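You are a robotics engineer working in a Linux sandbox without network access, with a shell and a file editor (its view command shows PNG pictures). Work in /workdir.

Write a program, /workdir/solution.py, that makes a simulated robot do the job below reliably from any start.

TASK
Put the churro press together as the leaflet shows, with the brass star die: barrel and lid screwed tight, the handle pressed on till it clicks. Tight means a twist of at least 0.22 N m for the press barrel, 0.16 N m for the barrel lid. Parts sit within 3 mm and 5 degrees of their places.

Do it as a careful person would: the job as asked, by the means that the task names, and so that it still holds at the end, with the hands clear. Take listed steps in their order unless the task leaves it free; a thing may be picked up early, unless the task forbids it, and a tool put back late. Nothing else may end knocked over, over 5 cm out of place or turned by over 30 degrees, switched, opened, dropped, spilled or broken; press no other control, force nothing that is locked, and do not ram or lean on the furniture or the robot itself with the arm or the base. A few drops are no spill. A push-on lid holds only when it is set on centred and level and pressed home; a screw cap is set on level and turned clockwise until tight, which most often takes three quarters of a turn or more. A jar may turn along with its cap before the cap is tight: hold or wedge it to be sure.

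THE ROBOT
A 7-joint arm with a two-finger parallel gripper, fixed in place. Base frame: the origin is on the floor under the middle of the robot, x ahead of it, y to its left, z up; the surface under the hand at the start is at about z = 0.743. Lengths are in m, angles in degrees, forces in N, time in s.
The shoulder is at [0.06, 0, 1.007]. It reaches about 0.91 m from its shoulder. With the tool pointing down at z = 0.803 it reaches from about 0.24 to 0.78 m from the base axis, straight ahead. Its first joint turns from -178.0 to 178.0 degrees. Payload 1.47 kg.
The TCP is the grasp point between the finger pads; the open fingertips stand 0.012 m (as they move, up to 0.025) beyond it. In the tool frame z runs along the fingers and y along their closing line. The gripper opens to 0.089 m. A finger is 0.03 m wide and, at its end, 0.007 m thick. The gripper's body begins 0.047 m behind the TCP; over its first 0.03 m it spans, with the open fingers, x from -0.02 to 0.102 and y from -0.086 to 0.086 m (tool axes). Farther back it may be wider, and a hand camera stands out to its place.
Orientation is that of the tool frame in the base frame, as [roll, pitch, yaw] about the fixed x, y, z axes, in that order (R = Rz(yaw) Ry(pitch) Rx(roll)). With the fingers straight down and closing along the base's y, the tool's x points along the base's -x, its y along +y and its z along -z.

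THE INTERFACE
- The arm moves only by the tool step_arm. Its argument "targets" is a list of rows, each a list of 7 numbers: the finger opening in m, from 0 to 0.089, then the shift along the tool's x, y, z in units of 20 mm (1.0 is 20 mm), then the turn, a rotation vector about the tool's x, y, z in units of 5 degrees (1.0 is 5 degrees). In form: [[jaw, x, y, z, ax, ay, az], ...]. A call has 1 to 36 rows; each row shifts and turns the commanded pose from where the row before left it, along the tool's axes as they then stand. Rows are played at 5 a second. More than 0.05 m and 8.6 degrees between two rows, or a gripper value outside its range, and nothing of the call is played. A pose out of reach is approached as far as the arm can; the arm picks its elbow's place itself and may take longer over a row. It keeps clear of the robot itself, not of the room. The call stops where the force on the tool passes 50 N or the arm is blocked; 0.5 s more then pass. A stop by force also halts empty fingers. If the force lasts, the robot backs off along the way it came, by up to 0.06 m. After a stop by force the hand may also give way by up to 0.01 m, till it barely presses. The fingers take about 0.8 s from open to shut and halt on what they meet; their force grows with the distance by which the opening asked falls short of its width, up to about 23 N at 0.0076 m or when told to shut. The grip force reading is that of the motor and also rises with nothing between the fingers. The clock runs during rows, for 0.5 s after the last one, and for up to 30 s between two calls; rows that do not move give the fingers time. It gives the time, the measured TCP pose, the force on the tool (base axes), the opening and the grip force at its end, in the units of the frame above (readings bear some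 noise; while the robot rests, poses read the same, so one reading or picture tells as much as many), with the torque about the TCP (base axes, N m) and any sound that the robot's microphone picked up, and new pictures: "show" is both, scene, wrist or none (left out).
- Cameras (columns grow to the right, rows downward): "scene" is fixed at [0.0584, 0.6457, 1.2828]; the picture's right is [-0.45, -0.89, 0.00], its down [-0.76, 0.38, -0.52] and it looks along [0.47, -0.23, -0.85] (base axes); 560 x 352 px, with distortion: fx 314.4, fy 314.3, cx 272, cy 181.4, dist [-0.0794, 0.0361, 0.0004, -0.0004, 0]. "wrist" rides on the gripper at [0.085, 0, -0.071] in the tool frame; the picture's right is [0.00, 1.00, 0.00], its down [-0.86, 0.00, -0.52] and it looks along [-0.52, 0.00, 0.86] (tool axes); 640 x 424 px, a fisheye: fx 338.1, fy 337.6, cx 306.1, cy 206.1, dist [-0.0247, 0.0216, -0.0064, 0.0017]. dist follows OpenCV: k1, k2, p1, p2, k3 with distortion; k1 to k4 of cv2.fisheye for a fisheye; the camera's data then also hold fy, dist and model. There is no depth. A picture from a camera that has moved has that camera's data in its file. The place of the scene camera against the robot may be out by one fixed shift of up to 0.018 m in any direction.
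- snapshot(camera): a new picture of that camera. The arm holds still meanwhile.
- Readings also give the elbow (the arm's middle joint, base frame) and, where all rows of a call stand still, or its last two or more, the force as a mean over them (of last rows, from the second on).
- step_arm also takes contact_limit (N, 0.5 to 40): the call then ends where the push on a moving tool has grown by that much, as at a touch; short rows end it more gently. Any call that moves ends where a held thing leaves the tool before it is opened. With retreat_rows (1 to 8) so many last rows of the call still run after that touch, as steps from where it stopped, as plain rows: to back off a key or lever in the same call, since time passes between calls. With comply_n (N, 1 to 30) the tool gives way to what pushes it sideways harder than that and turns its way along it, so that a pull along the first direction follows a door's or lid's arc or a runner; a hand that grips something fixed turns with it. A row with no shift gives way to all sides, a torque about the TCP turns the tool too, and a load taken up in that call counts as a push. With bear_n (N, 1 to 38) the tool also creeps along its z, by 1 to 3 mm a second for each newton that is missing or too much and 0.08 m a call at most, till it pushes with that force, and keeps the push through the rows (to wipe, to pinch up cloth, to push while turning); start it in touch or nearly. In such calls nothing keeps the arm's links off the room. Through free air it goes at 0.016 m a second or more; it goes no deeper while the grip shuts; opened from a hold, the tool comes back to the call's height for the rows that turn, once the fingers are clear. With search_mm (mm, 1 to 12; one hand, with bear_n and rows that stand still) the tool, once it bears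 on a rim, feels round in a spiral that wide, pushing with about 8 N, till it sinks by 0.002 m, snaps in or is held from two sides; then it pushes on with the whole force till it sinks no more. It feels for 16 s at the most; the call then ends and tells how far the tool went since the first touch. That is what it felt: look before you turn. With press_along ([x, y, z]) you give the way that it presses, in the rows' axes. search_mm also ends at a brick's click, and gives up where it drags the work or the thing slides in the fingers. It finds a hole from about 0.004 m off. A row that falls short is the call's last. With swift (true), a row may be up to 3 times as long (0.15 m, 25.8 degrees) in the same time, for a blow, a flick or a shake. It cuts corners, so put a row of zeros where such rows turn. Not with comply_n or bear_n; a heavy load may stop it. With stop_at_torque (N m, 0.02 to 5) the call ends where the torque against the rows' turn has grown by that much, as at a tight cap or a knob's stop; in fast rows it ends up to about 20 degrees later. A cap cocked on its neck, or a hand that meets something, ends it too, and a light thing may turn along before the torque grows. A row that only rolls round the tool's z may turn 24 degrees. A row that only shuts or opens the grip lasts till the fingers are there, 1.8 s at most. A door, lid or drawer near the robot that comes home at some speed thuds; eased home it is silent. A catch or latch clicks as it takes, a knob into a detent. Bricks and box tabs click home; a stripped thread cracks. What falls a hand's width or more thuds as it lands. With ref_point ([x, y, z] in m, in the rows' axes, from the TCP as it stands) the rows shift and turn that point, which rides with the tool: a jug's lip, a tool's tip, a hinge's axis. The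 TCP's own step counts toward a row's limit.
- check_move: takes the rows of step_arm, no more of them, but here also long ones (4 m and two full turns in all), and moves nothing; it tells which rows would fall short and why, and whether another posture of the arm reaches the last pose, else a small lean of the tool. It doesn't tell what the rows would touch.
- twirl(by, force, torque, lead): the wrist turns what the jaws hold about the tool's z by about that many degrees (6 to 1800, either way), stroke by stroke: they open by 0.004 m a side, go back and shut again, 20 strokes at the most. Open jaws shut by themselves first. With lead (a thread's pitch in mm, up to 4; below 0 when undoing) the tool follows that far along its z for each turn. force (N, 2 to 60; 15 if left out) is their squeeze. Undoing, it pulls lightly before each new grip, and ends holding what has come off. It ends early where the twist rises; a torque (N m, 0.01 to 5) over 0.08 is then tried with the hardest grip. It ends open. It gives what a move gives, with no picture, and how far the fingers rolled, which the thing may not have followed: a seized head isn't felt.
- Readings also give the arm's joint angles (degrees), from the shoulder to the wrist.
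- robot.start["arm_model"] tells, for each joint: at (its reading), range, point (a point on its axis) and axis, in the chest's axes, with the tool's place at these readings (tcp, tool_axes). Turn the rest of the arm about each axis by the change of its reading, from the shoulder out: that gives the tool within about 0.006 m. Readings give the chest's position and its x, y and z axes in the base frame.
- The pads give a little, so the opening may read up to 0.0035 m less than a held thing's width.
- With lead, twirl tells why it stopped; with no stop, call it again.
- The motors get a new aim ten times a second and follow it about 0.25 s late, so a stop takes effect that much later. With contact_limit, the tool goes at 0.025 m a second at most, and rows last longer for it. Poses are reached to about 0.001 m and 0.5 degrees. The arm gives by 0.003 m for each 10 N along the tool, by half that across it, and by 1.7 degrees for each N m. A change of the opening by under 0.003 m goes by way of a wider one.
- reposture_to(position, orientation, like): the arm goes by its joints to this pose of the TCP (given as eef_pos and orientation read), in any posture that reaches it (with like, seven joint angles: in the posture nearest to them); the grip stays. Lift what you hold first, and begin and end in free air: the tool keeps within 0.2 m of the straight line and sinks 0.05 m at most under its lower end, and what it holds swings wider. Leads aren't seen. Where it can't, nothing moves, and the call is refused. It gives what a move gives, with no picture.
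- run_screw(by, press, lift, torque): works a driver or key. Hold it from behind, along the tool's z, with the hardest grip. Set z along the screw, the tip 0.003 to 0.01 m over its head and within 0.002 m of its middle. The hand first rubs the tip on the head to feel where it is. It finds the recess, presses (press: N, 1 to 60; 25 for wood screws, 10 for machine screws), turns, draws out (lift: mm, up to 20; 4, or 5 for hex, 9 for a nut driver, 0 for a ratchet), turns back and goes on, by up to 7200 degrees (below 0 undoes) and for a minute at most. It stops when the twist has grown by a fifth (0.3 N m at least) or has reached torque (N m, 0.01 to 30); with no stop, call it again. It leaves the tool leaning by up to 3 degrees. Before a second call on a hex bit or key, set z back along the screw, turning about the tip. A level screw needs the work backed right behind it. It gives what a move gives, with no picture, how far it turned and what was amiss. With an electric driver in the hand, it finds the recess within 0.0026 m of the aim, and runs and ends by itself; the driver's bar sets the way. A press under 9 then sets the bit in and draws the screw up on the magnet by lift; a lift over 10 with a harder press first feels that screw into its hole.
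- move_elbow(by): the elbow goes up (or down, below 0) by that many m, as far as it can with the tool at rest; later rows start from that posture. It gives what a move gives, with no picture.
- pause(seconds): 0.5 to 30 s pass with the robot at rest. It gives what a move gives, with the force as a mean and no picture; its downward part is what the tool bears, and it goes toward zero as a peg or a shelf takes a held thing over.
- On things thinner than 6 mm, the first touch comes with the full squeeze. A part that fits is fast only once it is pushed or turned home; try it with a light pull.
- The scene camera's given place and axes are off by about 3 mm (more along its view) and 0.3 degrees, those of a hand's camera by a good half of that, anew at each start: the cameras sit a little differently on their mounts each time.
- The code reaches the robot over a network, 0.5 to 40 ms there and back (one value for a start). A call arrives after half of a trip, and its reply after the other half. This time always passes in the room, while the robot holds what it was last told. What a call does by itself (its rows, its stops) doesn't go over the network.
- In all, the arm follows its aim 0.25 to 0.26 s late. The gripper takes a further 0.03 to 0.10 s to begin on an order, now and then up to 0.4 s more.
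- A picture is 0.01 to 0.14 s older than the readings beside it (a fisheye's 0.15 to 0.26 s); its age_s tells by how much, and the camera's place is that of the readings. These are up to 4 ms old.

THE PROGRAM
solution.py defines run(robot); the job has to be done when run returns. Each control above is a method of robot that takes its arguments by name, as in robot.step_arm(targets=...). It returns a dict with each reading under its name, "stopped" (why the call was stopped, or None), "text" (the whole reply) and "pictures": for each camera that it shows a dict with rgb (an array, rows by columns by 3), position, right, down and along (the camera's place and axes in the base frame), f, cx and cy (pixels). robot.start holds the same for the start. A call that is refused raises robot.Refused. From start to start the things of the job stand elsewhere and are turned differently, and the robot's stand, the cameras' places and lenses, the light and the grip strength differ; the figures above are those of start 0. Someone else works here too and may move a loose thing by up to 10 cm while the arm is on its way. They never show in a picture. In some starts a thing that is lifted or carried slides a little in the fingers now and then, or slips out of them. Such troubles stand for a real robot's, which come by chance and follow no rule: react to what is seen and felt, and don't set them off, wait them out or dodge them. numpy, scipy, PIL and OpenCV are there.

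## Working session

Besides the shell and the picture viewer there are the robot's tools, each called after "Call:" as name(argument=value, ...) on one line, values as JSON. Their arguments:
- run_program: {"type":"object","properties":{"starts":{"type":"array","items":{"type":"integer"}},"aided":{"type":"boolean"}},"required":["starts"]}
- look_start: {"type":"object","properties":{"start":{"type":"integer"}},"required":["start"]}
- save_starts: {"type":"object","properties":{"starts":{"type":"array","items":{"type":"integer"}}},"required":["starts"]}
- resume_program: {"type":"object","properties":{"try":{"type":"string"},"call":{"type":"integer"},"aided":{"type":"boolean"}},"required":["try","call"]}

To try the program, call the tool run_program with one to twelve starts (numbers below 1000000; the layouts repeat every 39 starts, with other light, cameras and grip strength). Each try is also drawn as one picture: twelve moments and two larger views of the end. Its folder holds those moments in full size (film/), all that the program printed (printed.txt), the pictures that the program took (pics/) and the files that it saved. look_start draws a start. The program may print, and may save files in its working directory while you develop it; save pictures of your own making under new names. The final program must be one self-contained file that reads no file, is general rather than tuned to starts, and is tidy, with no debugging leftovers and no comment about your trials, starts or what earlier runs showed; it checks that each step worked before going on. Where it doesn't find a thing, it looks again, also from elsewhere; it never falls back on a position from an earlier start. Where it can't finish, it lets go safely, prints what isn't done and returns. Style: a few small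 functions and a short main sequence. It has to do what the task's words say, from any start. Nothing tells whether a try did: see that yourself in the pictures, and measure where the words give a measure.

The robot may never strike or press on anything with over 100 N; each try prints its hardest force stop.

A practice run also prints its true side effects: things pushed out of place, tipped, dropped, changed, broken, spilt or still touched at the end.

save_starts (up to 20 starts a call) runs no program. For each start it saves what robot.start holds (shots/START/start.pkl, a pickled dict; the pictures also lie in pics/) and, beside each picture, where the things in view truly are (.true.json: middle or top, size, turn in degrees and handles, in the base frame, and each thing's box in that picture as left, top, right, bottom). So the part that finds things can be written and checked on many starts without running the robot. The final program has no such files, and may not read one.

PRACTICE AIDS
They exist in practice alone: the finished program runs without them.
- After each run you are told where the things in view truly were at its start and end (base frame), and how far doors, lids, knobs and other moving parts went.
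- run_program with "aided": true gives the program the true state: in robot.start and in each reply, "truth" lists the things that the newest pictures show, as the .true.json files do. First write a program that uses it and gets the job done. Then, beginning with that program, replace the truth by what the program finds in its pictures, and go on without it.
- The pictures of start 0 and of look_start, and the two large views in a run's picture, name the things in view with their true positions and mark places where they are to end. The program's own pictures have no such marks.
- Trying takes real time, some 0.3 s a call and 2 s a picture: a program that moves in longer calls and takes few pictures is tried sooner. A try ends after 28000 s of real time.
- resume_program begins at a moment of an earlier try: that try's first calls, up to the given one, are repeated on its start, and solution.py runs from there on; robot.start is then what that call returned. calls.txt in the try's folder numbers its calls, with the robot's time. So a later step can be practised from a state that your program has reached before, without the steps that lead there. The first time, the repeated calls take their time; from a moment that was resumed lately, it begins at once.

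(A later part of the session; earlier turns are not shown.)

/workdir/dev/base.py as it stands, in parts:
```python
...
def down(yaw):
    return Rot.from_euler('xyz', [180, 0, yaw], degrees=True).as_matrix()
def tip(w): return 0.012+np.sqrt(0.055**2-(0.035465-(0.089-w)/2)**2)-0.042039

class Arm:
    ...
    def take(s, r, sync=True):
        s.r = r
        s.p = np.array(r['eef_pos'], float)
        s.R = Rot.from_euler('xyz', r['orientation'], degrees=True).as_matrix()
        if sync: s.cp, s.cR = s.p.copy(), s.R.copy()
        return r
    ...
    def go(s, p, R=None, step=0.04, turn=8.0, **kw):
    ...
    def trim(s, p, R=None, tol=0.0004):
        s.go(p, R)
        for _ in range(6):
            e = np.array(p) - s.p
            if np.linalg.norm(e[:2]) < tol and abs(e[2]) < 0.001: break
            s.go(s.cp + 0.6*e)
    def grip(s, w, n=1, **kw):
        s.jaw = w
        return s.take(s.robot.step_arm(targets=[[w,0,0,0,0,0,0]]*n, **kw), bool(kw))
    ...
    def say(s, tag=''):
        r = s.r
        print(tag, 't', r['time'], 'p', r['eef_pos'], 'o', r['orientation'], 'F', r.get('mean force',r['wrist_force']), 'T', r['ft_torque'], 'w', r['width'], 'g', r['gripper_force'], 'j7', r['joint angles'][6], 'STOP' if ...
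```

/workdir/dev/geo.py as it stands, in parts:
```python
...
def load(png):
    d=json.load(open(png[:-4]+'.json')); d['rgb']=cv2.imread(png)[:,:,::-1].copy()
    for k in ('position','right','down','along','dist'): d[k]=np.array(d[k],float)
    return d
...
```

View /workdir/tmp/l0.png

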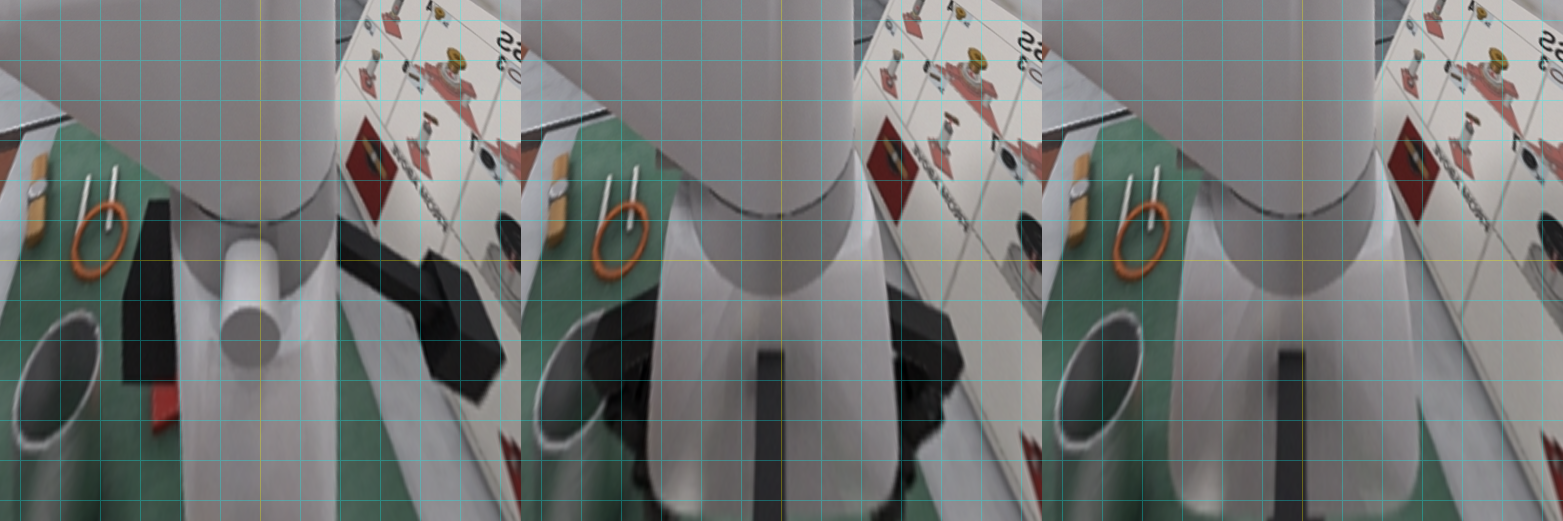

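```bash
cd /workdir; python3 - <<'E'
import pickle,numpy as np
for i in (2,5,15,16,19,25,30):
    d=pickle.load(open(f'shots/{i}/start.pkl','rb')); s=d['pictures']['scene']; print(i,s['position'],s['along'],s['f'],d['eef_pos'])
E
cat > dev/x2.py <<'E'
def run(robot):
    a = Arm(robot); log=[]
    def snap(tag,cam='wrist'):
        r=a.snap(cam); log.append(dict(tag=tag,pic=r['pictures'][cam],p=a.p,R=a.R,w=a.r['width'],truth=r.get('truth'),q=a.r['joint angles'])); pickle.dump(log,open('log.pkl','wb')); return r
    def tr(*names,sn=True):
        T={t['name']:t for t in (snap(names[0]) if sn else a.r).get('truth',[])}
        print('   TRUTH',[(n[-6:],T.get(n) and (T[n]['centre'],T[n]['yaw'],T[n]['tilt'])) for n in names])
    def pick(xy,ztip,w,yaw,hi=0.95,op=None):
        a.go([*a.p[:2],hi]); a.jaw=op or min(0.089,w+0.016); a.go([*xy,hi],down(yaw))
        z=ztip+tip(w); a.trim([*xy,z+0.025]); a.go([*xy,z]); a.grip(0); a.go([*xy,hi]); a.grip(0,3); a.say('lifted')
    e=lambda y:np.array([np.cos(np.radians(y)),np.sin(np.radians(y))])
    if abs(a.p[0]-0.3231)>0.002:
        sc=robot.start['pictures']['scene']
        p=np.array([0.42,-0.1,0.98]); v=p+[0,0,0.09]-sc['position']; h=np.degrees(np.arctan2(v[1],v[0])); print('h',h)
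        for yaw,w in ((h,0.089),(h,0.0),(h-90,0.046)):
            a.jaw=w; a.go(p,down(yaw)); a.grip(w); a.say('shape'); snap('shape','scene')
        c=np.array([0.517,0.183]); n=c+0.025*e(-16)
        a.jaw=0.089
        for y,z in ((-120,0.93),(-60,0.93),(0,0.93),(60,0.93),(120,0.93),(120,0.86),(60,0.86),(0,0.86),(-60,0.86)):
            a.go([*n,z],down(y)); a.grip(0.089); snap('cal')
        a.jaw=0.07; a.go([*n,0.9],down(74)); a.trim([*n,0.7975+tip(0.049)]); a.grip(0); a.say('grip')
        for k in range(6):
            a.go(a.cp+[0,0,0.0015]); a.grip(0,3); a.say('up'); tr('churro press stand',sn=False)
        a.grip(0.07); a.trim([*n,0.7975+tip(0.049)]); a.grip(0)
        for k in range(4):
            a.go(a.cp+[0.0,-0.015,0],step=0.004); a.say('drag'); tr('churro press stand',sn=False)
        for k in range(4):
            a.go(a.cp,down(74+10*k+10),turn=3); a.say('turn'); tr('churro press stand',sn=False)
        a.grip(0.07); a.go([*a.cp[:2],0.95]); tr('churro press stand')
        return
    n=np.array([0.624,0.185])
    pick([0.342,0.034],0.747,0.058,90,hi=0.85)
    d=n-[0.076,0]
    a.go([*d,0.85],down(170)); a.go([*d,0.755+0.004+tip(0.058)+0.006]); a.go([*d,0.753+tip(0.058)],step=0.003,contact_limit=3); a.say('set'); a.grip(0.072); a.go([*d,0.85]); tr('drip dish')
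    pick([0.462,-0.023],0.7436,0.059,90)
    a.go([*n,0.95]); a.trim([*n,0.833])
    a.go([*n,0.815],step=0.003,contact_limit=3); a.say('down')
    if a.p[2]>0.821: a.grip(0,3,bear_n=5,search_mm=3); a.say('search')
    a.grip(0.072); a.go([*n,0.88])
    pick([0.639,0.353],0.825,0.056,90,hi=0.96)
    a.go([*n,0.96],down(90)); a.trim([*n,0.809+0.082+tip(0.056)+0.004])
    a.go([*n,0.795+0.082+tip(0.056)],step=0.003,contact_limit=5); a.say('down'); tr('press barrel')
    a.take(robot.twirl(by=705,force=20,lead=3)); a.say('twirl'); tr('press barrel','churro press stand')
    a.grip(0.07)
    y=a.r['orientation'][2]+a.r['joint angles'][6]+60
    for yy in np.linspace(a.r['orientation'][2],y,4)[1:]: a.go(a.cp,down(yy))
    a.grip(0); a.say('regrip')
    for k in range(26):
        a.go(a.cp,a.cR@Rot.from_euler('z',1.5,degrees=True).as_matrix())
        print(k,a.r['orientation'][2],a.r['ft_torque'][2],a.r.get('heard'),end=' '); tr('press barrel','churro press stand',sn=False)
        if a.r['ft_torque'][2]>0.7: break
    a.grip(0.07); a.go([*n,0.98]); tr('press barrel','churro press stand')
    R=down(170)
    a.go(a.cp,down(120)); a.go([0.48,0.185,0.98],R)
    R=Rot.from_euler('y',-20,degrees=True).as_matrix()@down(180)
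    def pose(s): return np.array([n[0]-s,n[1],0.758])-R@[0.015,0,0.0242]
    a.jaw=0.0; a.go(pose(0.135)+[0,0,0.15],R); a.go(pose(0.135)+[0,0,0.02]); a.go(pose(0.135),step=0.004,contact_limit=3); a.say('ready'); tr('drip dish')
    a.go(pose(0.05),step=0.004,contact_limit=4); a.say('pushed'); tr('drip dish','churro press stand'); snap('push','scene')
    a.go(pose(0.09)+[0,0,0.01]); tr('drip dish')
E
cat dev/base.py dev/x2.py > solution.py
```

```text
2 [0.2339 0.4929 1.2892] [ 0.7695 -0.3984 -0.4992] 281.6 [0.5307, 0.0041, 0.9979]
5 [ 0.4038 -0.487   1.4464] [ 0.2128  0.7256 -0.6544] 295.3 [0.1882, 0.3909, 1.0051]
15 [0.3918 0.642  1.2844] [-0.4547 -0.4485 -0.7694] 203.5 [0.2317, 0.4644, 1.0975]
16 [ 0.3907 -0.4889  1.2874] [-0.5122  0.6139 -0.6007] 260.3 [0.2014, 0.4166, 1.0327]
19 [ 0.3987 -0.4857  1.4473] [-0.0712  0.7902 -0.6087] 308.4 [0.443, 0.298, 0.9976]
25 [0.2292 0.4937 1.4441] [ 0.5142 -0.3519 -0.7822] 310.2 [0.4527, -0.0969, 1.0589]
30 [ 0.3944 -0.4885  1.4455] [-0.3119  0.6362 -0.7057] 305.2 [0.3231, 0.3352, 1.0427]
```

Call:
run_program(starts=[19,30], aided=true)

```text
start 19: the program ran to its end; ended at 72 s after 67 calls; force stops 0; side effects: none; picture: runs/013_start19/film.png
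truly, at the start (base frame, m): churro press stand middle [0.517, 0.183, 0.776], turned -106.0 degrees; barrel seal middle [0.378, 0.031, 0.75], turned -95.0 degrees; star die middle [0.554, 0.337, 0.759], turned 12.0 degrees; press plunger middle [0.306, 0.226, 0.809], turned 7.0 degrees; drip dish middle [0.548, 0.033, 0.751], turned 67.0 degrees; press barrel middle [0.332, 0.143, 0.798], turned 166.0 degrees; barrel lid middle [0.572, -0.095, 0.754], turned -46.0 degrees; wooden handle middle [0.468, -0.031, 0.753], turned -102.0 degrees; round die middle [0.389, 0.26, 0.763], turned -90.0 degrees; descaler tub middle [0.474, 0.478, 0.76], turned -84.0 degrees; scourer pack middle [0.359, 0.475, 0.757], turned 3.0 degrees; test strip pack middle [0.474, 0.565, 0.752], turned 1.0 degrees; tablet pack middle [0.354, 0.565, 0.758], turned -2.0 degrees; rinse aid bottle middle [0.574, 0.56, 0.773], turned -86.0 degrees; churro press leaflet middle [0.779, 0.119, 0.873], turned -96.0 degrees
truly, at the end (base frame, m): churro press stand middle [0.523, 0.167, 0.776], turned -114.0 degrees; barrel seal middle [0.378, 0.031, 0.75], turned -95.0 degrees; star die middle [0.554, 0.337, 0.759], turned 12.0 degrees; press plunger middle [0.306, 0.226, 0.809], turned 7.0 degrees; drip dish middle [0.548, 0.033, 0.751], turned 67.0 degrees; press barrel middle [0.332, 0.143, 0.798], turned 166.0 degrees; barrel lid middle [0.572, -0.095, 0.754], turned -46.0 degrees; wooden handle middle [0.468, -0.031, 0.753], turned -102.0 degrees; churro press leaflet middle [0.779, 0.119, 0.873], turned -96.0 degrees; round die middle [0.389, 0.26, 0.763], turned -90.0 degrees; descaler tub middle [0.474, 0.478, 0.76], turned -84.0 degrees; scourer pack middle [0.359, 0.475, 0.757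], turned 3.0 degrees
))]
up t 48.5 p [0.5407, 0.1763, 0.8209] o [179.9, 0.0, 73.9] F [5.05, -1.48, -9.86] T [0.05, 0.06, 0.04] w 0.048 g 27.3 j7 -42.9   
   TRUTH [(' stand', ([0.517, 0.183, 0.776], -106.0, 0))]
up t 50.4 p [0.5406, 0.1763, 0.8209] o [179.9, 0.0, 73.9] F [5.91, -0.62, -11.78] T [0.02, -0.12, 0.0] w 0.048 g 27.9 j7 -42.9   
   TRUTH [(' stand', ([0.517, 0.183, 0.776], -106.0, 0))]
up t 52.2 p [0.5402, 0.1765, 0.8216] o [179.8, 0.0, 73.9] F [6.22, -0.85, -12.37] T [-0.01, -0.17, 0.04] w 0.048 g 27.6 j7 -42.8   
   TRUTH [(' stand', ([0.516, 0.183, 0.776], -106.0, 0))]
up t 54.0 p [0.5397, 0.1764, 0.8225] o [179.9, 0.1, 73.9] F [5.1, -1.03, -13.64] T [0.0, -0.19, 0.02] w 0.048 g 27.4 j7 -42.8   
   TRUTH [(' stand', ([0.516, 0.183, 0.777], -106.0, 1))]
drag t 60.2 p [0.5401, 0.171, 0.8205] o [-180.0, -0.8, 74.6] F [1.4, 12.6, 0.5] T [0.31, 0.04, -0.08] w 0.0481 g 27.7 j7 -45.0   
   TRUTH [(' stand', ([0.517, 0.181, 0.776], -108.0, 0))]
drag t 61.5 p [0.5392, 0.1546, 0.8207] o [-179.8, -0.6, 74.8] F [1.0, 11.0, -0.6] T [0.23, 0.02, 0.15] w 0.0477 g 27.5 j7 -47.3   
   TRUTH [(' stand', ([0.519, 0.173, 0.776], -112.0, 0))]
drag t 62.8 p [0.539, 0.1438, 0.8207] o [-179.8, -0.8, 75.1] F [-2.0, 14.7, 0.5] T [0.32, 0.08, 0.19] w 0.0472 g 26.0 j7 -49.3   
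   TRUTH [(' stand', ([0.52, 0.169, 0.776], -115.0, 0))]
drag t 64.4 p [0.5354, 0.1184, 0.8213] o [-179.5, 0.3, 74.9] F [-5.3, -7.0, 2.8] T [-0.12, 0.12, 0.06] w 0.0 g 21.8 j7 -51.7 STOP stopped in row 4: the held thing left the tool; the commanded pose is now the measured one 
   TRUTH [(' stand', ([0.521, 0.166, 0.776], -115.0, 0))]
turn t 65.5 p [0.5367, 0.1179, 0.8216] o [-180.0, 0.2, 78.6] F [0.2, -0.7, 0.8] T [-0.02, 0.02, 0.0] w 0.0 g 23.0 j7 -55.0 STOP stopped in row 4: the held thing left the tool; the commanded pose is now the measured one 
   TRUTH [(' stand', ([0.521, 0.166, 0.776], -115.0, 0))]
turn t 67.2 p [0.5381, 0.1169, 0.8219] o [179.7, 0.2, 93.8] F [1.3, -3.4, -0.2] T [-0.08, -0.03, -0.04] w 0.0 g 22.6 j7 -69.5   
   TRUTH [(' stand', ([0.521, 0.166, 0.776], -115.0, 0))]
turn t 68.5 p [0.5364, 0.1168, 0.8215] o [-179.7, -0.1, 104.0] F [0.0, -1.7, 1.4] T [-0.07, -0.02, -0.01] w 0.0 g 22.6 j7 -79.4   
   TRUTH [(' stand', ([0.521, 0.166, 0.776], -115.0, 0))]
turn t 69.8 p [0.537, 0.1172, 0.8213] o [-179.9, -0.2, 113.9] F [1.2, -2.9, 0.2] T [-0.06, -0.02, -0.02] w 0.0 g 22.9 j7 -88.8   
   TRUTH [(' stand', ([0.521, 0.166, 0.776], -115.0, 0))]
   TRUTH [(' stand', ([0.523, 0.167, 0.776], -114.0, 0))]

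start 30: the program ran to its end; ended at 161 s after 109 calls; force stops 0; side effects: none; picture: runs/013_start30/film.png
truly, at the start (base frame, m): churro press stand middle [0.599, 0.185, 0.776], turned -90.0 degrees; barrel seal middle [0.462, -0.023, 0.745], turned -98.0 degrees; star die middle [0.331, 0.396, 0.756], turned 123.0 degrees; press plunger middle [0.543, 0.374, 0.809], turned -57.0 degrees; drip dish middle [0.342, 0.034, 0.751], turned -90.0 degrees; press barrel middle [0.639, 0.353, 0.798], turned -170.0 degrees; barrel lid middle [0.595, -0.048, 0.754], turned -140.0 degrees; wooden handle middle [0.437, 0.165, 0.753], turned -93.0 degrees; round die middle [0.439, 0.31, 0.763], turned -90.0 degrees; scourer pack middle [0.409, 0.525, 0.757], turned 3.0 degrees; descaler tub middle [0.524, 0.528, 0.76], turned -84.0 degrees; tablet pack middle [0.404, 0.615, 0.758], turned -2.0 degrees
truly, at the end (base frame, m): churro press stand middle [0.599, 0.185, 0.776], turned -90.0 degrees; barrel seal middle [0.624, 0.185, 0.799], turned -114.0 degrees; star die middle [0.331, 0.396, 0.756], turned 123.0 degrees; press plunger middle [0.543, 0.374, 0.809], turned -57.0 degrees; drip dish middle [0.624, 0.184, 0.763], turned -11.0 degrees; press barrel middle [0.624, 0.185, 0.858], turned 167.0 degrees; barrel lid middle [0.595, -0.048, 0.754], turned -140.0 degrees; wooden handle middle [0.437, 0.165, 0.753], turned -93.0 degrees; round die middle [0.439, 0.31, 0.763], turned -90.0 degrees; churro press leaflet middle [0.847, 0.259, 0.873], turned -84.0 degrees; rinse aid bottle middle [0.624, 0.61, 0.773], turned -86.0 degrees
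stand', ([0.599, 0.185, 0.776], -90.0, 0))]
12 52.5 -0.04 None    TRUTH [('barrel', ([0.624, 0.185, 0.858], -174.0, 0)), (' stand', ([0.599, 0.185, 0.776], -90.0, 0))]
13 51.2 -0.03 None    TRUTH [('barrel', ([0.624, 0.185, 0.858], -175.0, 0)), (' stand', ([0.599, 0.185, 0.776], -90.0, 0))]
14 49.4 0.02 None    TRUTH [('barrel', ([0.624, 0.185, 0.858], -177.0, 0)), (' stand', ([0.599, 0.185, 0.776], -90.0, 0))]
15 48.0 0.01 None    TRUTH [('barrel', ([0.624, 0.185, 0.858], -178.0, 0)), (' stand', ([0.599, 0.185, 0.776], -90.0, 0))]
16 46.7 0.05 None    TRUTH [('barrel', ([0.624, 0.185, 0.858], -180.0, 0)), (' stand', ([0.599, 0.185, 0.776], -90.0, 0))]
17 44.9 -0.01 None    TRUTH [('barrel', ([0.624, 0.185, 0.858], 179.0, 0)), (' stand', ([0.599, 0.185, 0.776], -90.0, 0))]
18 43.6 0.04 None    TRUTH [('barrel', ([0.624, 0.185, 0.858], 177.0, 0)), (' stand', ([0.599, 0.185, 0.776], -90.0, 0))]
19 42.3 0.0 None    TRUTH [('barrel', ([0.624, 0.185, 0.858], 176.0, 0)), (' stand', ([0.599, 0.185, 0.776], -90.0, 0))]
20 40.6 -0.03 None    TRUTH [('barrel', ([0.624, 0.185, 0.858], 174.0, 0)), (' stand', ([0.599, 0.185, 0.776], -90.0, 0))]
21 39.1 -0.03 None    TRUTH [('barrel', ([0.624, 0.185, 0.858], 173.0, 0)), (' stand', ([0.599, 0.185, 0.776], -90.0, 0))]
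22 37.5 0.0 None    TRUTH [('barrel', ([0.624, 0.185, 0.858], 171.0, 0)), (' stand', ([0.599, 0.185, 0.776], -90.0, 0))]
23 36.2 0.06 None    TRUTH [('barrel', ([0.624, 0.185, 0.858], 170.0, 0)), (' stand', ([0.599, 0.185, 0.776], -90.0, 0))]
24 34.7 0.09 None    TRUTH [('barrel', ([0.624, 0.185, 0.858], 169.0, 0)), (' stand', ([0.599, 0.185, 0.776], -90.0, 0))]
25 33.1 0.03 None    TRUTH [('barrel', ([0.624, 0.185, 0.858], 167.0, 0)), (' stand', ([0.599, 0.185, 0.776], -90.0, 0))]
   TRUTH [('barrel', ([0.624, 0.185, 0.858], 167.0, 0)), (' stand', ([0.599, 0.185, 0.776], -90.0, 0))]
ready t 155.2 p [0.4953, 0.1844, 0.7851] o [-179.8, 20.2, 180.0] F [-0.4, 0.1, -0.2] T [0.0, -0.01, 0.03] w 0.0 g 21.6 j7 -110.7   
   TRUTH [('p dish', ([0.547, 0.184, 0.763], -10.0, 0))]
pushed t 160.2 p [0.5724, 0.1849, 0.7854] o [-179.8, 20.3, -179.9] F [0.2, 0.3, 0.1] T [-0.01, -0.02, 0.0] w 0.0 g 21.3 j7 -121.0 STOP stopped in row 22: the force on the tool changed by as much as was asked; the commanded pose now lies on the row's line, as far along as the tool got 
   TRUTH [('p dish', ([0.624, 0.184, 0.763], -11.0, 0)), (' stand', ([0.599, 0.185, 0.776], -90.0, 0))]
   TRUTH [('p dish', ([0.624, 0.184, 0.763], -11.0, 0))]
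```

```bash
cd /workdir; for d in $(ls -d runs/* | tail -2); do ls $d; sed 's/; the commanded pose now lies.*got//; s/the force on the tool changed by as much as was asked/touch/' $d/printed.txt | head -c 2600; done
```

```text
calls.txt
film
film.png
log.pkl
pics
printed.txt
solution.py
h 86.83909322597482
shape t 3.6 p [0.422, -0.1033, 0.9808] o [180.0, -0.1, 86.8] F [-0.07, -0.39, -0.21] T [-0.02, -0.01, 0.01] w 0.0891 g 0.0 j7 -97.5   
shape t 6.1 p [0.422, -0.1033, 0.9808] o [180.0, -0.1, 86.8] F [0.01, -0.25, 0.24] T [0.0, 0.01, -0.01] w 0.0 g 22.2 j7 -97.5   
shape t 9.7 p [0.4204, -0.1005, 0.9787] o [-180.0, -0.2, -3.0] F [-0.15, 0.17, -0.37] T [-0.02, -0.04, 0.01] w 0.0457 g 0.1 j7 -11.1   
grip t 43.1 p [0.5407, 0.1763, 0.8207] o [179.9, 0.0, 73.9] F [-0.19, 0.05, 0.38] T [0.13, 0.31, 0.13] w 0.048 g 28.6 j7 -42.9   
up t 44.9 p [0.5407, 0.1763, 0.8208] o [180.0, 0.0, 73.9] F [0.65, 0.29, -2.06] T [0.12, 0.28, 0.07] w 0.048 g 27.4 j7 -43.0   
   TRUTH [(' stand', ([0.517, 0.183, 0.776], -106.0, 0))]
up t 46.7 p [0.5407, 0.1764, 0.8208] o [179.9, 0.1, 73.9] F [0.94, -2.37, -4.97] T [0.01, 0.21, 0.13] w 0.048 g 27.7 j7 -42.8   
   TRUTH [(' stand', ([0.517, 0.183, 0.776], -106.0, 0))]
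up t 48.5 p [0.5407, 0.1763, 0.8209] o [179.9, 0.0, 73.9] F [5.05, -1.48, -9.86] T [0.05, 0.06, 0.04] w 0.048 g 27.3 j7 -42.9   
   TRUTH [(' stand', ([0.517, 0.183, 0.776], -106.0, 0))]
up t 50.4 p [0.5406, 0.1763, 0.8209] o [179.9, 0.0, 73.9] F [5.91, -0.62, -11.78] T [0.02, -0.12, 0.0] w 0.048 g 27.9 j7 -42.9   
   TRUTH [(' stand', ([0.517, 0.183, 0.776], -106.0, 0))]
up t 52.2 p [0.5402, 0.1765, 0.8216] o [179.8, 0.0, 73.9] F [6.22, -0.85, -12.37] T [-0.01, -0.17, 0.04] w 0.048 g 27.6 j7 -42.8   
   TRUTH [(' stand', ([0.516, 0.183, 0.776], -106.0, 0))]
up t 54.0 p [0.5397, 0.1764, 0.8225] o [179.9, 0.1, 73.9] F [5.1, -1.03, -13.64] T [0.0, -0.19, 0.02] w 0.048 g 27.4 j7 -42.8   
   TRUTH [(' stand', ([0.516, 0.183, 0.777], -106.0, 1))]
drag t 60.2 p [0.5401, 0.171, 0.8205] o [-180.0, -0.8, 74.6] F [1.4, 12.6, 0.5] T [0.31, 0.04, -0.08] w 0.0481 g 27.7 j7 -45.0   
   TRUTH [(' stand', ([0.517, 0.181, 0.776], -108.0, 0))]
drag t 61.5 p [0.5392, 0.1546, 0.8207] o [-179.8, -0.6, 74.8] F [1.0, 11.0, -0.6] T [0.23, 0.02, 0.15] w 0.0477 g 27.5 j7 -47.3   
   TRUTH [(' stand', ([0.519, 0.173, 0.776], -112.0, 0))]
drag t 62.8 p [0.539, 0.1438, 0.8207] o [-179.8, -0.8, 75.1] F [-2.0, 14.7, 0.5] T [0.32, 0.08, 0.19] w 0.0472 g 26.0 j7 -49.3   
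   TRUTH [(' stand', ([0.52, 0.169, 0.776], -115.0, 0))]
drag t 64.4 p [0.5354, 0.1184, 0.8213] o [-179.5, 0.3, 74.9] F [-5.3, -7.0, 2.8] T [-0.12, 0.12, 0.06] w 0.0 g 21.8 j7 -51.7 STOP stopped in row 4: the held thing left the tool; the commanded pose is now the measured one 
   TRUTH [(' stand', ([0.521, 0.166, 0.776], -115.0, 0))]
turn t 65.5 p [0.5367, 0.1179, 0.8216] o [-180.0, 0.2, 78.6] F [0.2, -0.7, 0.8] Tcalls.txt
film
film.png
log.pkl
pics
printed.txt
solution.py
lifted t 14.6 p [0.342, 0.0339, 0.8494] o [-179.9, 0.0, 90.0] F [0.11, 0.02, -0.32] T [0.01, 0.02, 0.0] w 0.0582 g 27.2 j7 -77.8   
set t 19.5 p [0.5479, 0.1835, 0.7827] o [-179.9, 0.0, 169.9] F [0.7, 0.2, -1.0] T [0.01, -0.01, -0.02] w 0.0582 g 27.0 j7 -153.0 STOP stopped in row 3: touch 
   TRUTH [('p dish', ([0.547, 0.184, 0.763], -10.0, 0))]
lifted t 36.1 p [0.4632, -0.0241, 0.9508] o [-179.9, -0.2, 90.1] F [0.07, -0.17, 0.03] T [0.0, 0.01, -0.01] w 0.0586 g 27.3 j7 -89.8   
down t 44.8 p [0.6247, 0.1846, 0.8309] o [-179.9, -0.2, 90.1] F [0.4, -0.7, 1.3] T [-0.02, 0.0, 0.02] w 0.0586 g 27.3 j7 -76.6 STOP stopped in row 3: touch 
search t 54.9 p [0.6234, 0.185, 0.827] o [-179.8, -0.2, 90.7] F [-0.35, -0.02, 4.79] T [0.01, 0.03, 0.02] w 0.0586 g 27.2 j7 -76.9 STOP stopped in row 3: it sank and bears again, or is held from two sides; the commanded pose is now the measured one {'the tool went since the first touch': [-0.0015, 0.0003, -0.004]}
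lifted t 70.1 p [0.6383, 0.3521, 0.9613] o [-179.8, 0.0, 89.8] F [0.05, 0.07, -1.73] T [0.01, 0.01, 0.0] w 0.0553 g 28.0 j7 -60.2   
down t 74.6 p [0.6237, 0.1848, 0.9167] o [179.9, -0.2, 89.9] F [-0.9, -0.9, 0.5] T [0.01, 0.01, 0.01] w 0.0551 g 27.7 j7 -74.9 STOP stopped in row 3: touch 
   TRUTH [('barrel', ([0.624, 0.185, 0.868], -170.0, 0))]
twirl t 115.2 p [0.6236, 0.185, 0.9106] o [179.9, 0.2, -75.4] F [-0.06, 0.01, -0.14] T [0.01, -0.03, -0.03] w 0.0701 g 0.0 j7 87.4   {'fingers rolled': 705.0, 'strokes': 5}
   TRUTH [('barrel', ([0.624, 0.185, 0.858], -155.0, 0)), (' stand', ([0.599, 0.185, 0.776], -90.0, 0))]
regrip t 123.4 p [0.6235, 0.1856, 0.9103] o [179.8, 0.1, 72.1] F [2.03, 0.79, 0.07] T [0.0, 0.06, 0.0] w 0.0556 g 27.8 j7 -51.8   
0 70.9 0.03 None    TRUTH [('barrel', ([0.624, 0.185, 0.858], -156.0, 0)), (' stand', ([0.599, 0.185, 0.776], -90.0, 0))]
1 69.2 0.05 None    TRUTH [('barrel', ([0.624, 0.185, 0.858], -158.0, 0)), (' stand', ([0.599, 0.185, 0.776], -90.0, 0))]
2 67.8 0.05 None    TRUTH [('barrel', ([0.624, 0.185, 0.858], -159.0, 0)), (' stand', ([0.599, 0.185, 0.776], -90.0, 0))]
3 66.3 0.0 None    TRUTH [('barrel', ([0.624, 0.185, 0.858], -161.0, 0)), (' stand', ([0.599, 0.185, 0.776], -90.0, 0))]
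4 64.9 0.05 None    TRUTH [('barrel', ([0.624, 0.185, 0.858], -162.0, 0)), (' stand', ([0.599, 0.185, 0.776], -90.0, 0))]
5 63.2 0.05 None    TRUTH [('barrel', ([0.624, 0.185, 0.858], -164.0, 0)), (' stand', ([0.599, 0.185, 0.776], -90.0, 0))]
6 61.8 0.04 None    TRUTH [('barrel', ([0.624, 0.185, 0.858], -165.0, 0)), (' stand', ([0.599, 0.185, 0.776], -90.0, 0))]
7 60.4 0.04 None    TRUTH [('barr
```

```bash
cd /workdir; ls; ls runs | tail -20; cat dev/base.py; cat dev/geo.py; cat tmp/tr.py tmp/montage.py
```

```text
dev
pics
runs
shots
solution.py
start0
tmp
002_start1
004_start0
005_start0
006_start30
007_start30
008_start30
009_start30
010_start30
011_start30
012_start0
012_start30
013_start19
013_start30
import numpy as np, cv2, pickle
from scipy.spatial.transform import Rotation as Rot

def down(yaw):
    return Rot.from_euler('xyz', [180, 0, yaw], degrees=True).as_matrix()
def tip(w): return 0.012+np.sqrt(0.055**2-(0.035465-(0.089-w)/2)**2)-0.042039

class Arm:
    def __init__(s, robot):
        s.robot = robot; s.jaw = 0.089; s.take(robot.start, True)
    def take(s, r, sync=True):
        s.r = r
        s.p = np.array(r['eef_pos'], float)
        s.R = Rot.from_euler('xyz', r['orientation'], degrees=True).as_matrix()
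        if sync: s.cp, s.cR = s.p.copy(), s.R.copy()
        return r
    def rows(s, p, R, step=0.04, turn=8.0):
        p0, R0 = s.cp, s.cR
        d = np.asarray(p) - p0
        rv = Rot.from_matrix(R0.T @ R).as_rotvec()
        n = max(1, int(np.ceil(max(np.linalg.norm(d)/step, np.degrees(np.linalg.norm(rv))/turn))))
        out = []
        for k in range(n):
            Rk = R0 @ Rot.from_rotvec(rv*k/n).as_matrix()
            out.append([s.jaw, *(Rk.T @ d/n/0.02), *(np.degrees(rv)/n/5)])
        return [[float(v) for v in r] for r in out]
    def go(s, p, R=None, step=0.04, turn=8.0, **kw):
        R = s.cR if R is None else R
        rows = s.rows(p, R, step=step, turn=turn)
        while rows:
            part, rows = rows[:36], rows[36:]
            r = s.take(s.robot.step_arm(targets=part, **kw))
            if r['stopped']: return r
        if not set(kw) & {'bear_n','comply_n'}: s.cp, s.cR = np.array(p,float), R
        return r
    def trim(s, p, R=None, tol=0.0004):
        s.go(p, R)
        for _ in range(6):
            e = np.array(p) - s.p
            if np.linalg.norm(e[:2]) < tol and abs(e[2]) < 0.001: break
            s.go(s.cp + 0.6*e)
    def grip(s, w, n=1, **kw):
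        s.jaw = w
        return s.take(s.robot.step_arm(targets=[[w,0,0,0,0,0,0]]*n, **kw), bool(kw))
    def snap(s, cam='wrist'):
        return s.robot.snapshot(camera=cam)
    def say(s, tag=''):
        r = s.r
        print(tag, 't', r['time'], 'p', r['eef_pos'], 'o', r['orientation'], 'F', r.get('mean force',r['wrist_force']), 'T', r['ft_torque'], 'w', r['width'], 'g', r['gripper_force'], 'j7', r['joint angles'][6], 'STOP' if r['stopped'] else '', (r['stopped'] or '')[:150], {k:v for k,v in r.items() if k not in ('time','eef_pos','orientation','wrist_force','ft_torque','width','gripper_force','joint angles','stopped','text','pictures','elbow','chest position','chest axes','truth','arm_model','mean force',"joints allow a turn about the tool's z of") and not k.startswith('stopped')} or '')
import numpy as np, cv2, json
def load(png):
    d=json.load(open(png[:-4]+'.json')); d['rgb']=cv2.imread(png)[:,:,::-1].copy()
    for k in ('position','right','down','along','dist'): d[k]=np.array(d[k],float)
    return d
def project(pic,P):
    P=np.asarray(P,float); A=np.array([pic['right'],pic['down'],pic['along']])
    c=(P-pic['position'])@A.T; k=pic['dist']
    if pic['model']=='fisheye':
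        r=np.hypot(c[...,0],c[...,1])+1e-12; t=np.arctan2(r,c[...,2]); t2=t*t
        s=t*(1+t2*(k[0]+t2*(k[1]+t2*(k[2]+t2*k[3]))))/r
        x,y=c[...,0]*s,c[...,1]*s
    else:
        x,y=c[...,0]/c[...,2],c[...,1]/c[...,2]; r2=x*x+y*y; s=1+r2*(k[0]+r2*(k[1]+r2*k[4]))
        x,y=x*s+2*k[2]*x*y+k[3]*(r2+2*x*x),y*s+k[2]*(r2+2*y*y)+2*k[3]*x*y
    return np.stack([pic['f']*x+pic['cx'],pic['fy']*y+pic['cy']],-1)
def plane(pic,o,u,v,half,res,grid=0.01):
    n=int(half[0]/res);m=int(half[1]/res)
    a,b=np.meshgrid(np.arange(-n,n+1)*res,-np.arange(-m,m+1)*res)
    P=np.asarray(o)+a[...,None]*np.asarray(u)+b[...,None]*np.asarray(v)
    uv=project(pic,P).astype(np.float32)
    im=cv2.remap(pic['rgb'],uv[...,0],uv[...,1],cv2.INTER_CUBIC)[:,:,::-1].copy()
    if grid:
        o2=im.copy()
        for g in range(-20,21):
            x=int(round(n+g*grid/res)); y=int(round(m-g*grid/res))
            c=(0,255,255) if g==0 else (255,255,0)
            cv2.line(o2,(x,0),(x,2*m),c,1); cv2.line(o2,(0,y),(2*n,y),c,1)
        im=cv2.addWeighted(im,0.7,o2,0.3,0)
    return im
import json,pickle,numpy as np
def truth(i):
    T={}
    for c in ('scene','wrist'):
        for t in json.load(open(f'/workdir/shots/{i}/pics/000_{c}.true.json'))['things']:
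            T[t['name']]=t
    return T
if __name__=='__main__':
  for n in ['churro press stand','barrel seal','star die','press plunger','drip dish','press barrel','barrel lid','wooden handle','round die','churro press leaflet']:
    print(n)
    for i in range(39):
        t=truth(i).get(n)
        if t: print('  ',i,t['centre'],t['size'],t['yaw'],t['tilt'],t['foot_top_z'], {k:v for k,v in t.items() if k not in('name','centre','size','yaw','tilt','foot_top_z','box')} or '')
import sys,cv2,numpy as np
def montage(files,out,cols,scale=1.0,labels=None):
    ims=[cv2.imread(f) if isinstance(f,str) else f for f in files]
    h=max(i.shape[0] for i in ims);w=max(i.shape[1] for i in ims)
    rows=(len(ims)+cols-1)//cols
    M=np.zeros((rows*h,cols*w,3),np.uint8)
    for k,i in enumerate(ims):
        i=i.copy()
        if labels: cv2.putText(i,str(labels[k]),(4,18),0,0.6,(0,255,255),2)
        M[k//cols*h:k//cols*h+i.shape[0],k%cols*w:k%cols*w+i.shape[1]]=i
    if scale!=1: M=cv2.resize(M,None,fx=scale,fy=scale,interpolation=cv2.INTER_AREA if scale<1 else cv2.INTER_CUBIC)
    cv2.imwrite(out,M)
```

```bash
cd /workdir; cat dev/x2.py; ls dev tmp; cat shots/0/pics/000_wrist.true.json | head -c 3000
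```

```text
def run(robot):
    a = Arm(robot); log=[]
    def snap(tag,cam='wrist'):
        r=a.snap(cam); log.append(dict(tag=tag,pic=r['pictures'][cam],p=a.p,R=a.R,w=a.r['width'],truth=r.get('truth'),q=a.r['joint angles'])); pickle.dump(log,open('log.pkl','wb')); return r
    def tr(*names,sn=True):
        T={t['name']:t for t in (snap(names[0]) if sn else a.r).get('truth',[])}
        print('   TRUTH',[(n[-6:],T.get(n) and (T[n]['centre'],T[n]['yaw'],T[n]['tilt'])) for n in names])
    def pick(xy,ztip,w,yaw,hi=0.95,op=None):
        a.go([*a.p[:2],hi]); a.jaw=op or min(0.089,w+0.016); a.go([*xy,hi],down(yaw))
        z=ztip+tip(w); a.trim([*xy,z+0.025]); a.go([*xy,z]); a.grip(0); a.go([*xy,hi]); a.grip(0,3); a.say('lifted')
    e=lambda y:np.array([np.cos(np.radians(y)),np.sin(np.radians(y))])
    if abs(a.p[0]-0.3231)>0.002:
        sc=robot.start['pictures']['scene']
        p=np.array([0.42,-0.1,0.98]); v=p+[0,0,0.09]-sc['position']; h=np.degrees(np.arctan2(v[1],v[0])); print('h',h)
        for yaw,w in ((h,0.089),(h,0.0),(h-90,0.046)):
            a.jaw=w; a.go(p,down(yaw)); a.grip(w); a.say('shape'); snap('shape','scene')
        c=np.array([0.517,0.183]); n=c+0.025*e(-16)
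        a.jaw=0.089
        for y,z in ((-120,0.93),(-60,0.93),(0,0.93),(60,0.93),(120,0.93),(120,0.86),(60,0.86),(0,0.86),(-60,0.86)):
            a.go([*n,z],down(y)); a.grip(0.089); snap('cal')
        a.jaw=0.07; a.go([*n,0.9],down(74)); a.trim([*n,0.7975+tip(0.049)]); a.grip(0); a.say('grip')
        for k in range(6):
            a.go(a.cp+[0,0,0.0015]); a.grip(0,3); a.say('up'); tr('churro press stand',sn=False)
        a.grip(0.07); a.trim([*n,0.7975+tip(0.049)]); a.grip(0)
        for k in range(4):
            a.go(a.cp+[0.0,-0.015,0],step=0.004); a.say('drag'); tr('churro press stand',sn=False)
        for k in range(4):
            a.go(a.cp,down(74+10*k+10),turn=3); a.say('turn'); tr('churro press stand',sn=False)
        a.grip(0.07); a.go([*a.cp[:2],0.95]); tr('churro press stand')
        return
    n=np.array([0.624,0.185])
    pick([0.342,0.034],0.747,0.058,90,hi=0.85)
    d=n-[0.076,0]
    a.go([*d,0.85],down(170)); a.go([*d,0.755+0.004+tip(0.058)+0.006]); a.go([*d,0.753+tip(0.058)],step=0.003,contact_limit=3); a.say('set'); a.grip(0.072); a.go([*d,0.85]); tr('drip dish')
    pick([0.462,-0.023],0.7436,0.059,90)
    a.go([*n,0.95]); a.trim([*n,0.833])
    a.go([*n,0.815],step=0.003,contact_limit=3); a.say('down')
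    if a.p[2]>0.821: a.grip(0,3,bear_n=5,search_mm=3); a.say('search')
    a.grip(0.072); a.go([*n,0.88])
    pick([0.639,0.353],0.825,0.056,90,hi=0.96)
    a.go([*n,0.96],down(90)); a.trim([*n,0.809+0.082+tip(0.056)+0.004])
    a.go([*n,0.795+0.082+tip(0.056)],step=0.003,contact_limit=5); a.say('down'); tr('press barrel')
    a.take(robot.twirl(by=705,force=20,lead=3)); a.say('twirl'); tr('press barrel','churro press stand')
    a.grip(0.07)
    y=a.r['orientation'][2]+a.r['joint angles'][6]+60
    for yy in np.linspace(a.r['orientation'][2],y,4)[1:]: a.go(a.cp,down(yy))
    a.grip(0); a.say('regrip')
    for k in range(26):
        a.go(a.cp,a.cR@Rot.from_euler('z',1.5,degrees=True).as_matrix())
        print(k,a.r['orientation'][2],a.r['ft_torque'][2],a.r.get('heard'),end=' '); tr('press barrel','churro press stand',sn=False)
        if a.r['ft_torque'][2]>0.7: break
    a.grip(0.07); a.go([*n,0.98]); tr('press barrel','churro press stand')
    R=down(170)
    a.go(a.cp,down(120)); a.go([0.48,0.185,0.98],R)
    R=Rot.from_euler('y',-20,degrees=True).as_matrix()@down(180)
    def pose(s): return np.array([n[0]-s,n[1],0.758])-R@[0.015,0,0.0242]
    a.jaw=0.0; a.go(pose(0.135)+[0,0,0.15],R); a.go(pose(0.135)+[0,0,0.02]); a.go(pose(0.135),step=0.004,contact_limit=3); a.say('ready'); tr('drip dish')
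    a.go(pose(0.05),step=0.004,contact_limit=4); a.say('pushed'); tr('drip dish','churro press stand'); snap('push','scene')
    a.go(pose(0.09)+[0,0,0.01]); tr('drip dish')
dev:
base.py
geo.py
x1.py
x2.py

tmp:
l0.png
l1.png
l2.png
m1.png
m2.png
montage.py
tr.py
{"time_s": 0.0, "things": [{"name": "churro press stand", "centre": [0.359, 0.443, 0.776], "size": [0.136, 0.14, 0.066], "yaw": -46.0, "tilt": 0, "foot_top_z": [0.743, 0.809], "box": [281, 122, 442, 279]}, {"name": "barrel seal", "centre": [0.318, 0.302, 0.75], "size": [0.059, 0.059, 0.004], "yaw": -54.0, "tilt": 10, "foot_top_z": [0.742, 0.759], "box": [209, 145, 265, 197]}, {"name": "star die", "centre": [0.053, 0.429, 0.758], "size": [0.046, 0.046, 0.032], "yaw": 117.0, "tilt": 11, "foot_top_z": [0.737, 0.779], "box": [337, -115, 400, -65]}, {"name": "press plunger", "centre": [0.171, 0.699, 0.806], "size": [0.048, 0.048, 0.132], "yaw": -155.0, "tilt": 0, "foot_top_z": [0.74, 0.872], "box": [554, 41, 660, 114]}, {"name": "drip dish", "centre": [0.158, 0.329, 0.751], "size": [0.058, 0.058, 0.017], "yaw": -65.0, "tilt": 5, "foot_top_z": [0.739, 0.763], "box": [218, -13, 287, 50]}, {"name": "press barrel", "centre": [0.209, 0.405, 0.798], "size": [0.056, 0.056, 0.11], "yaw": -139.0, "tilt": 0, "foot_top_z": [0.743, 0.853], "box": [306, 41, 392, 132]}, {"name": "barrel lid", "centre": [0.448, 0.316, 0.754], "size": [0.058, 0.058, 0.023], "yaw": 5.0, "tilt": 0, "foot_top_z": [0.743, 0.766], "box": [234, 247, 281, 289]}, {"name": "wooden handle", "centre": [0.305, 0.194, 0.753], "size": [0.096, 0.022, 0.021], "yaw": 121.0, "tilt": 0, "foot_top_z": [0.743, 0.764], "box": [114, 136, 179, 191]}, {"name": "round die", "centre": [0.162, 0.459, 0.763], "size": [0.046, 0.046, 0.032], "yaw": -45.0, "tilt": 0, "foot_top_z":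 [0.747, 0.779], "box": [373, -2, 431, 54]}, {"name": "scourer pack", "centre": [-0.011, 0.59, 0.757], "size": [0.085, 0.052, 0.034], "yaw": 48.0, "tilt": 0, "foot_top_z": [0.74, 0.774], "box": [453, -156, 590, -34]}, {"name": "descaler tub", "centre": [0.068, 0.673, 0.76], "size": [0.05, 0.05, 0.041], "yaw": -39.0, "tilt": 0, "foot_top_z": [0.74, 0.781], "box": [534, -65, 621, 24]}, {"name": "churro press leaflet", "centre": [0.489, 0.707, 0.873], "size": [0.42, 0.193, 0.265], "yaw": -44.0, "tilt": 0, "foot_top_z": [0.74, 1.005], "box": [365, 130, 686, 482]}]}
```

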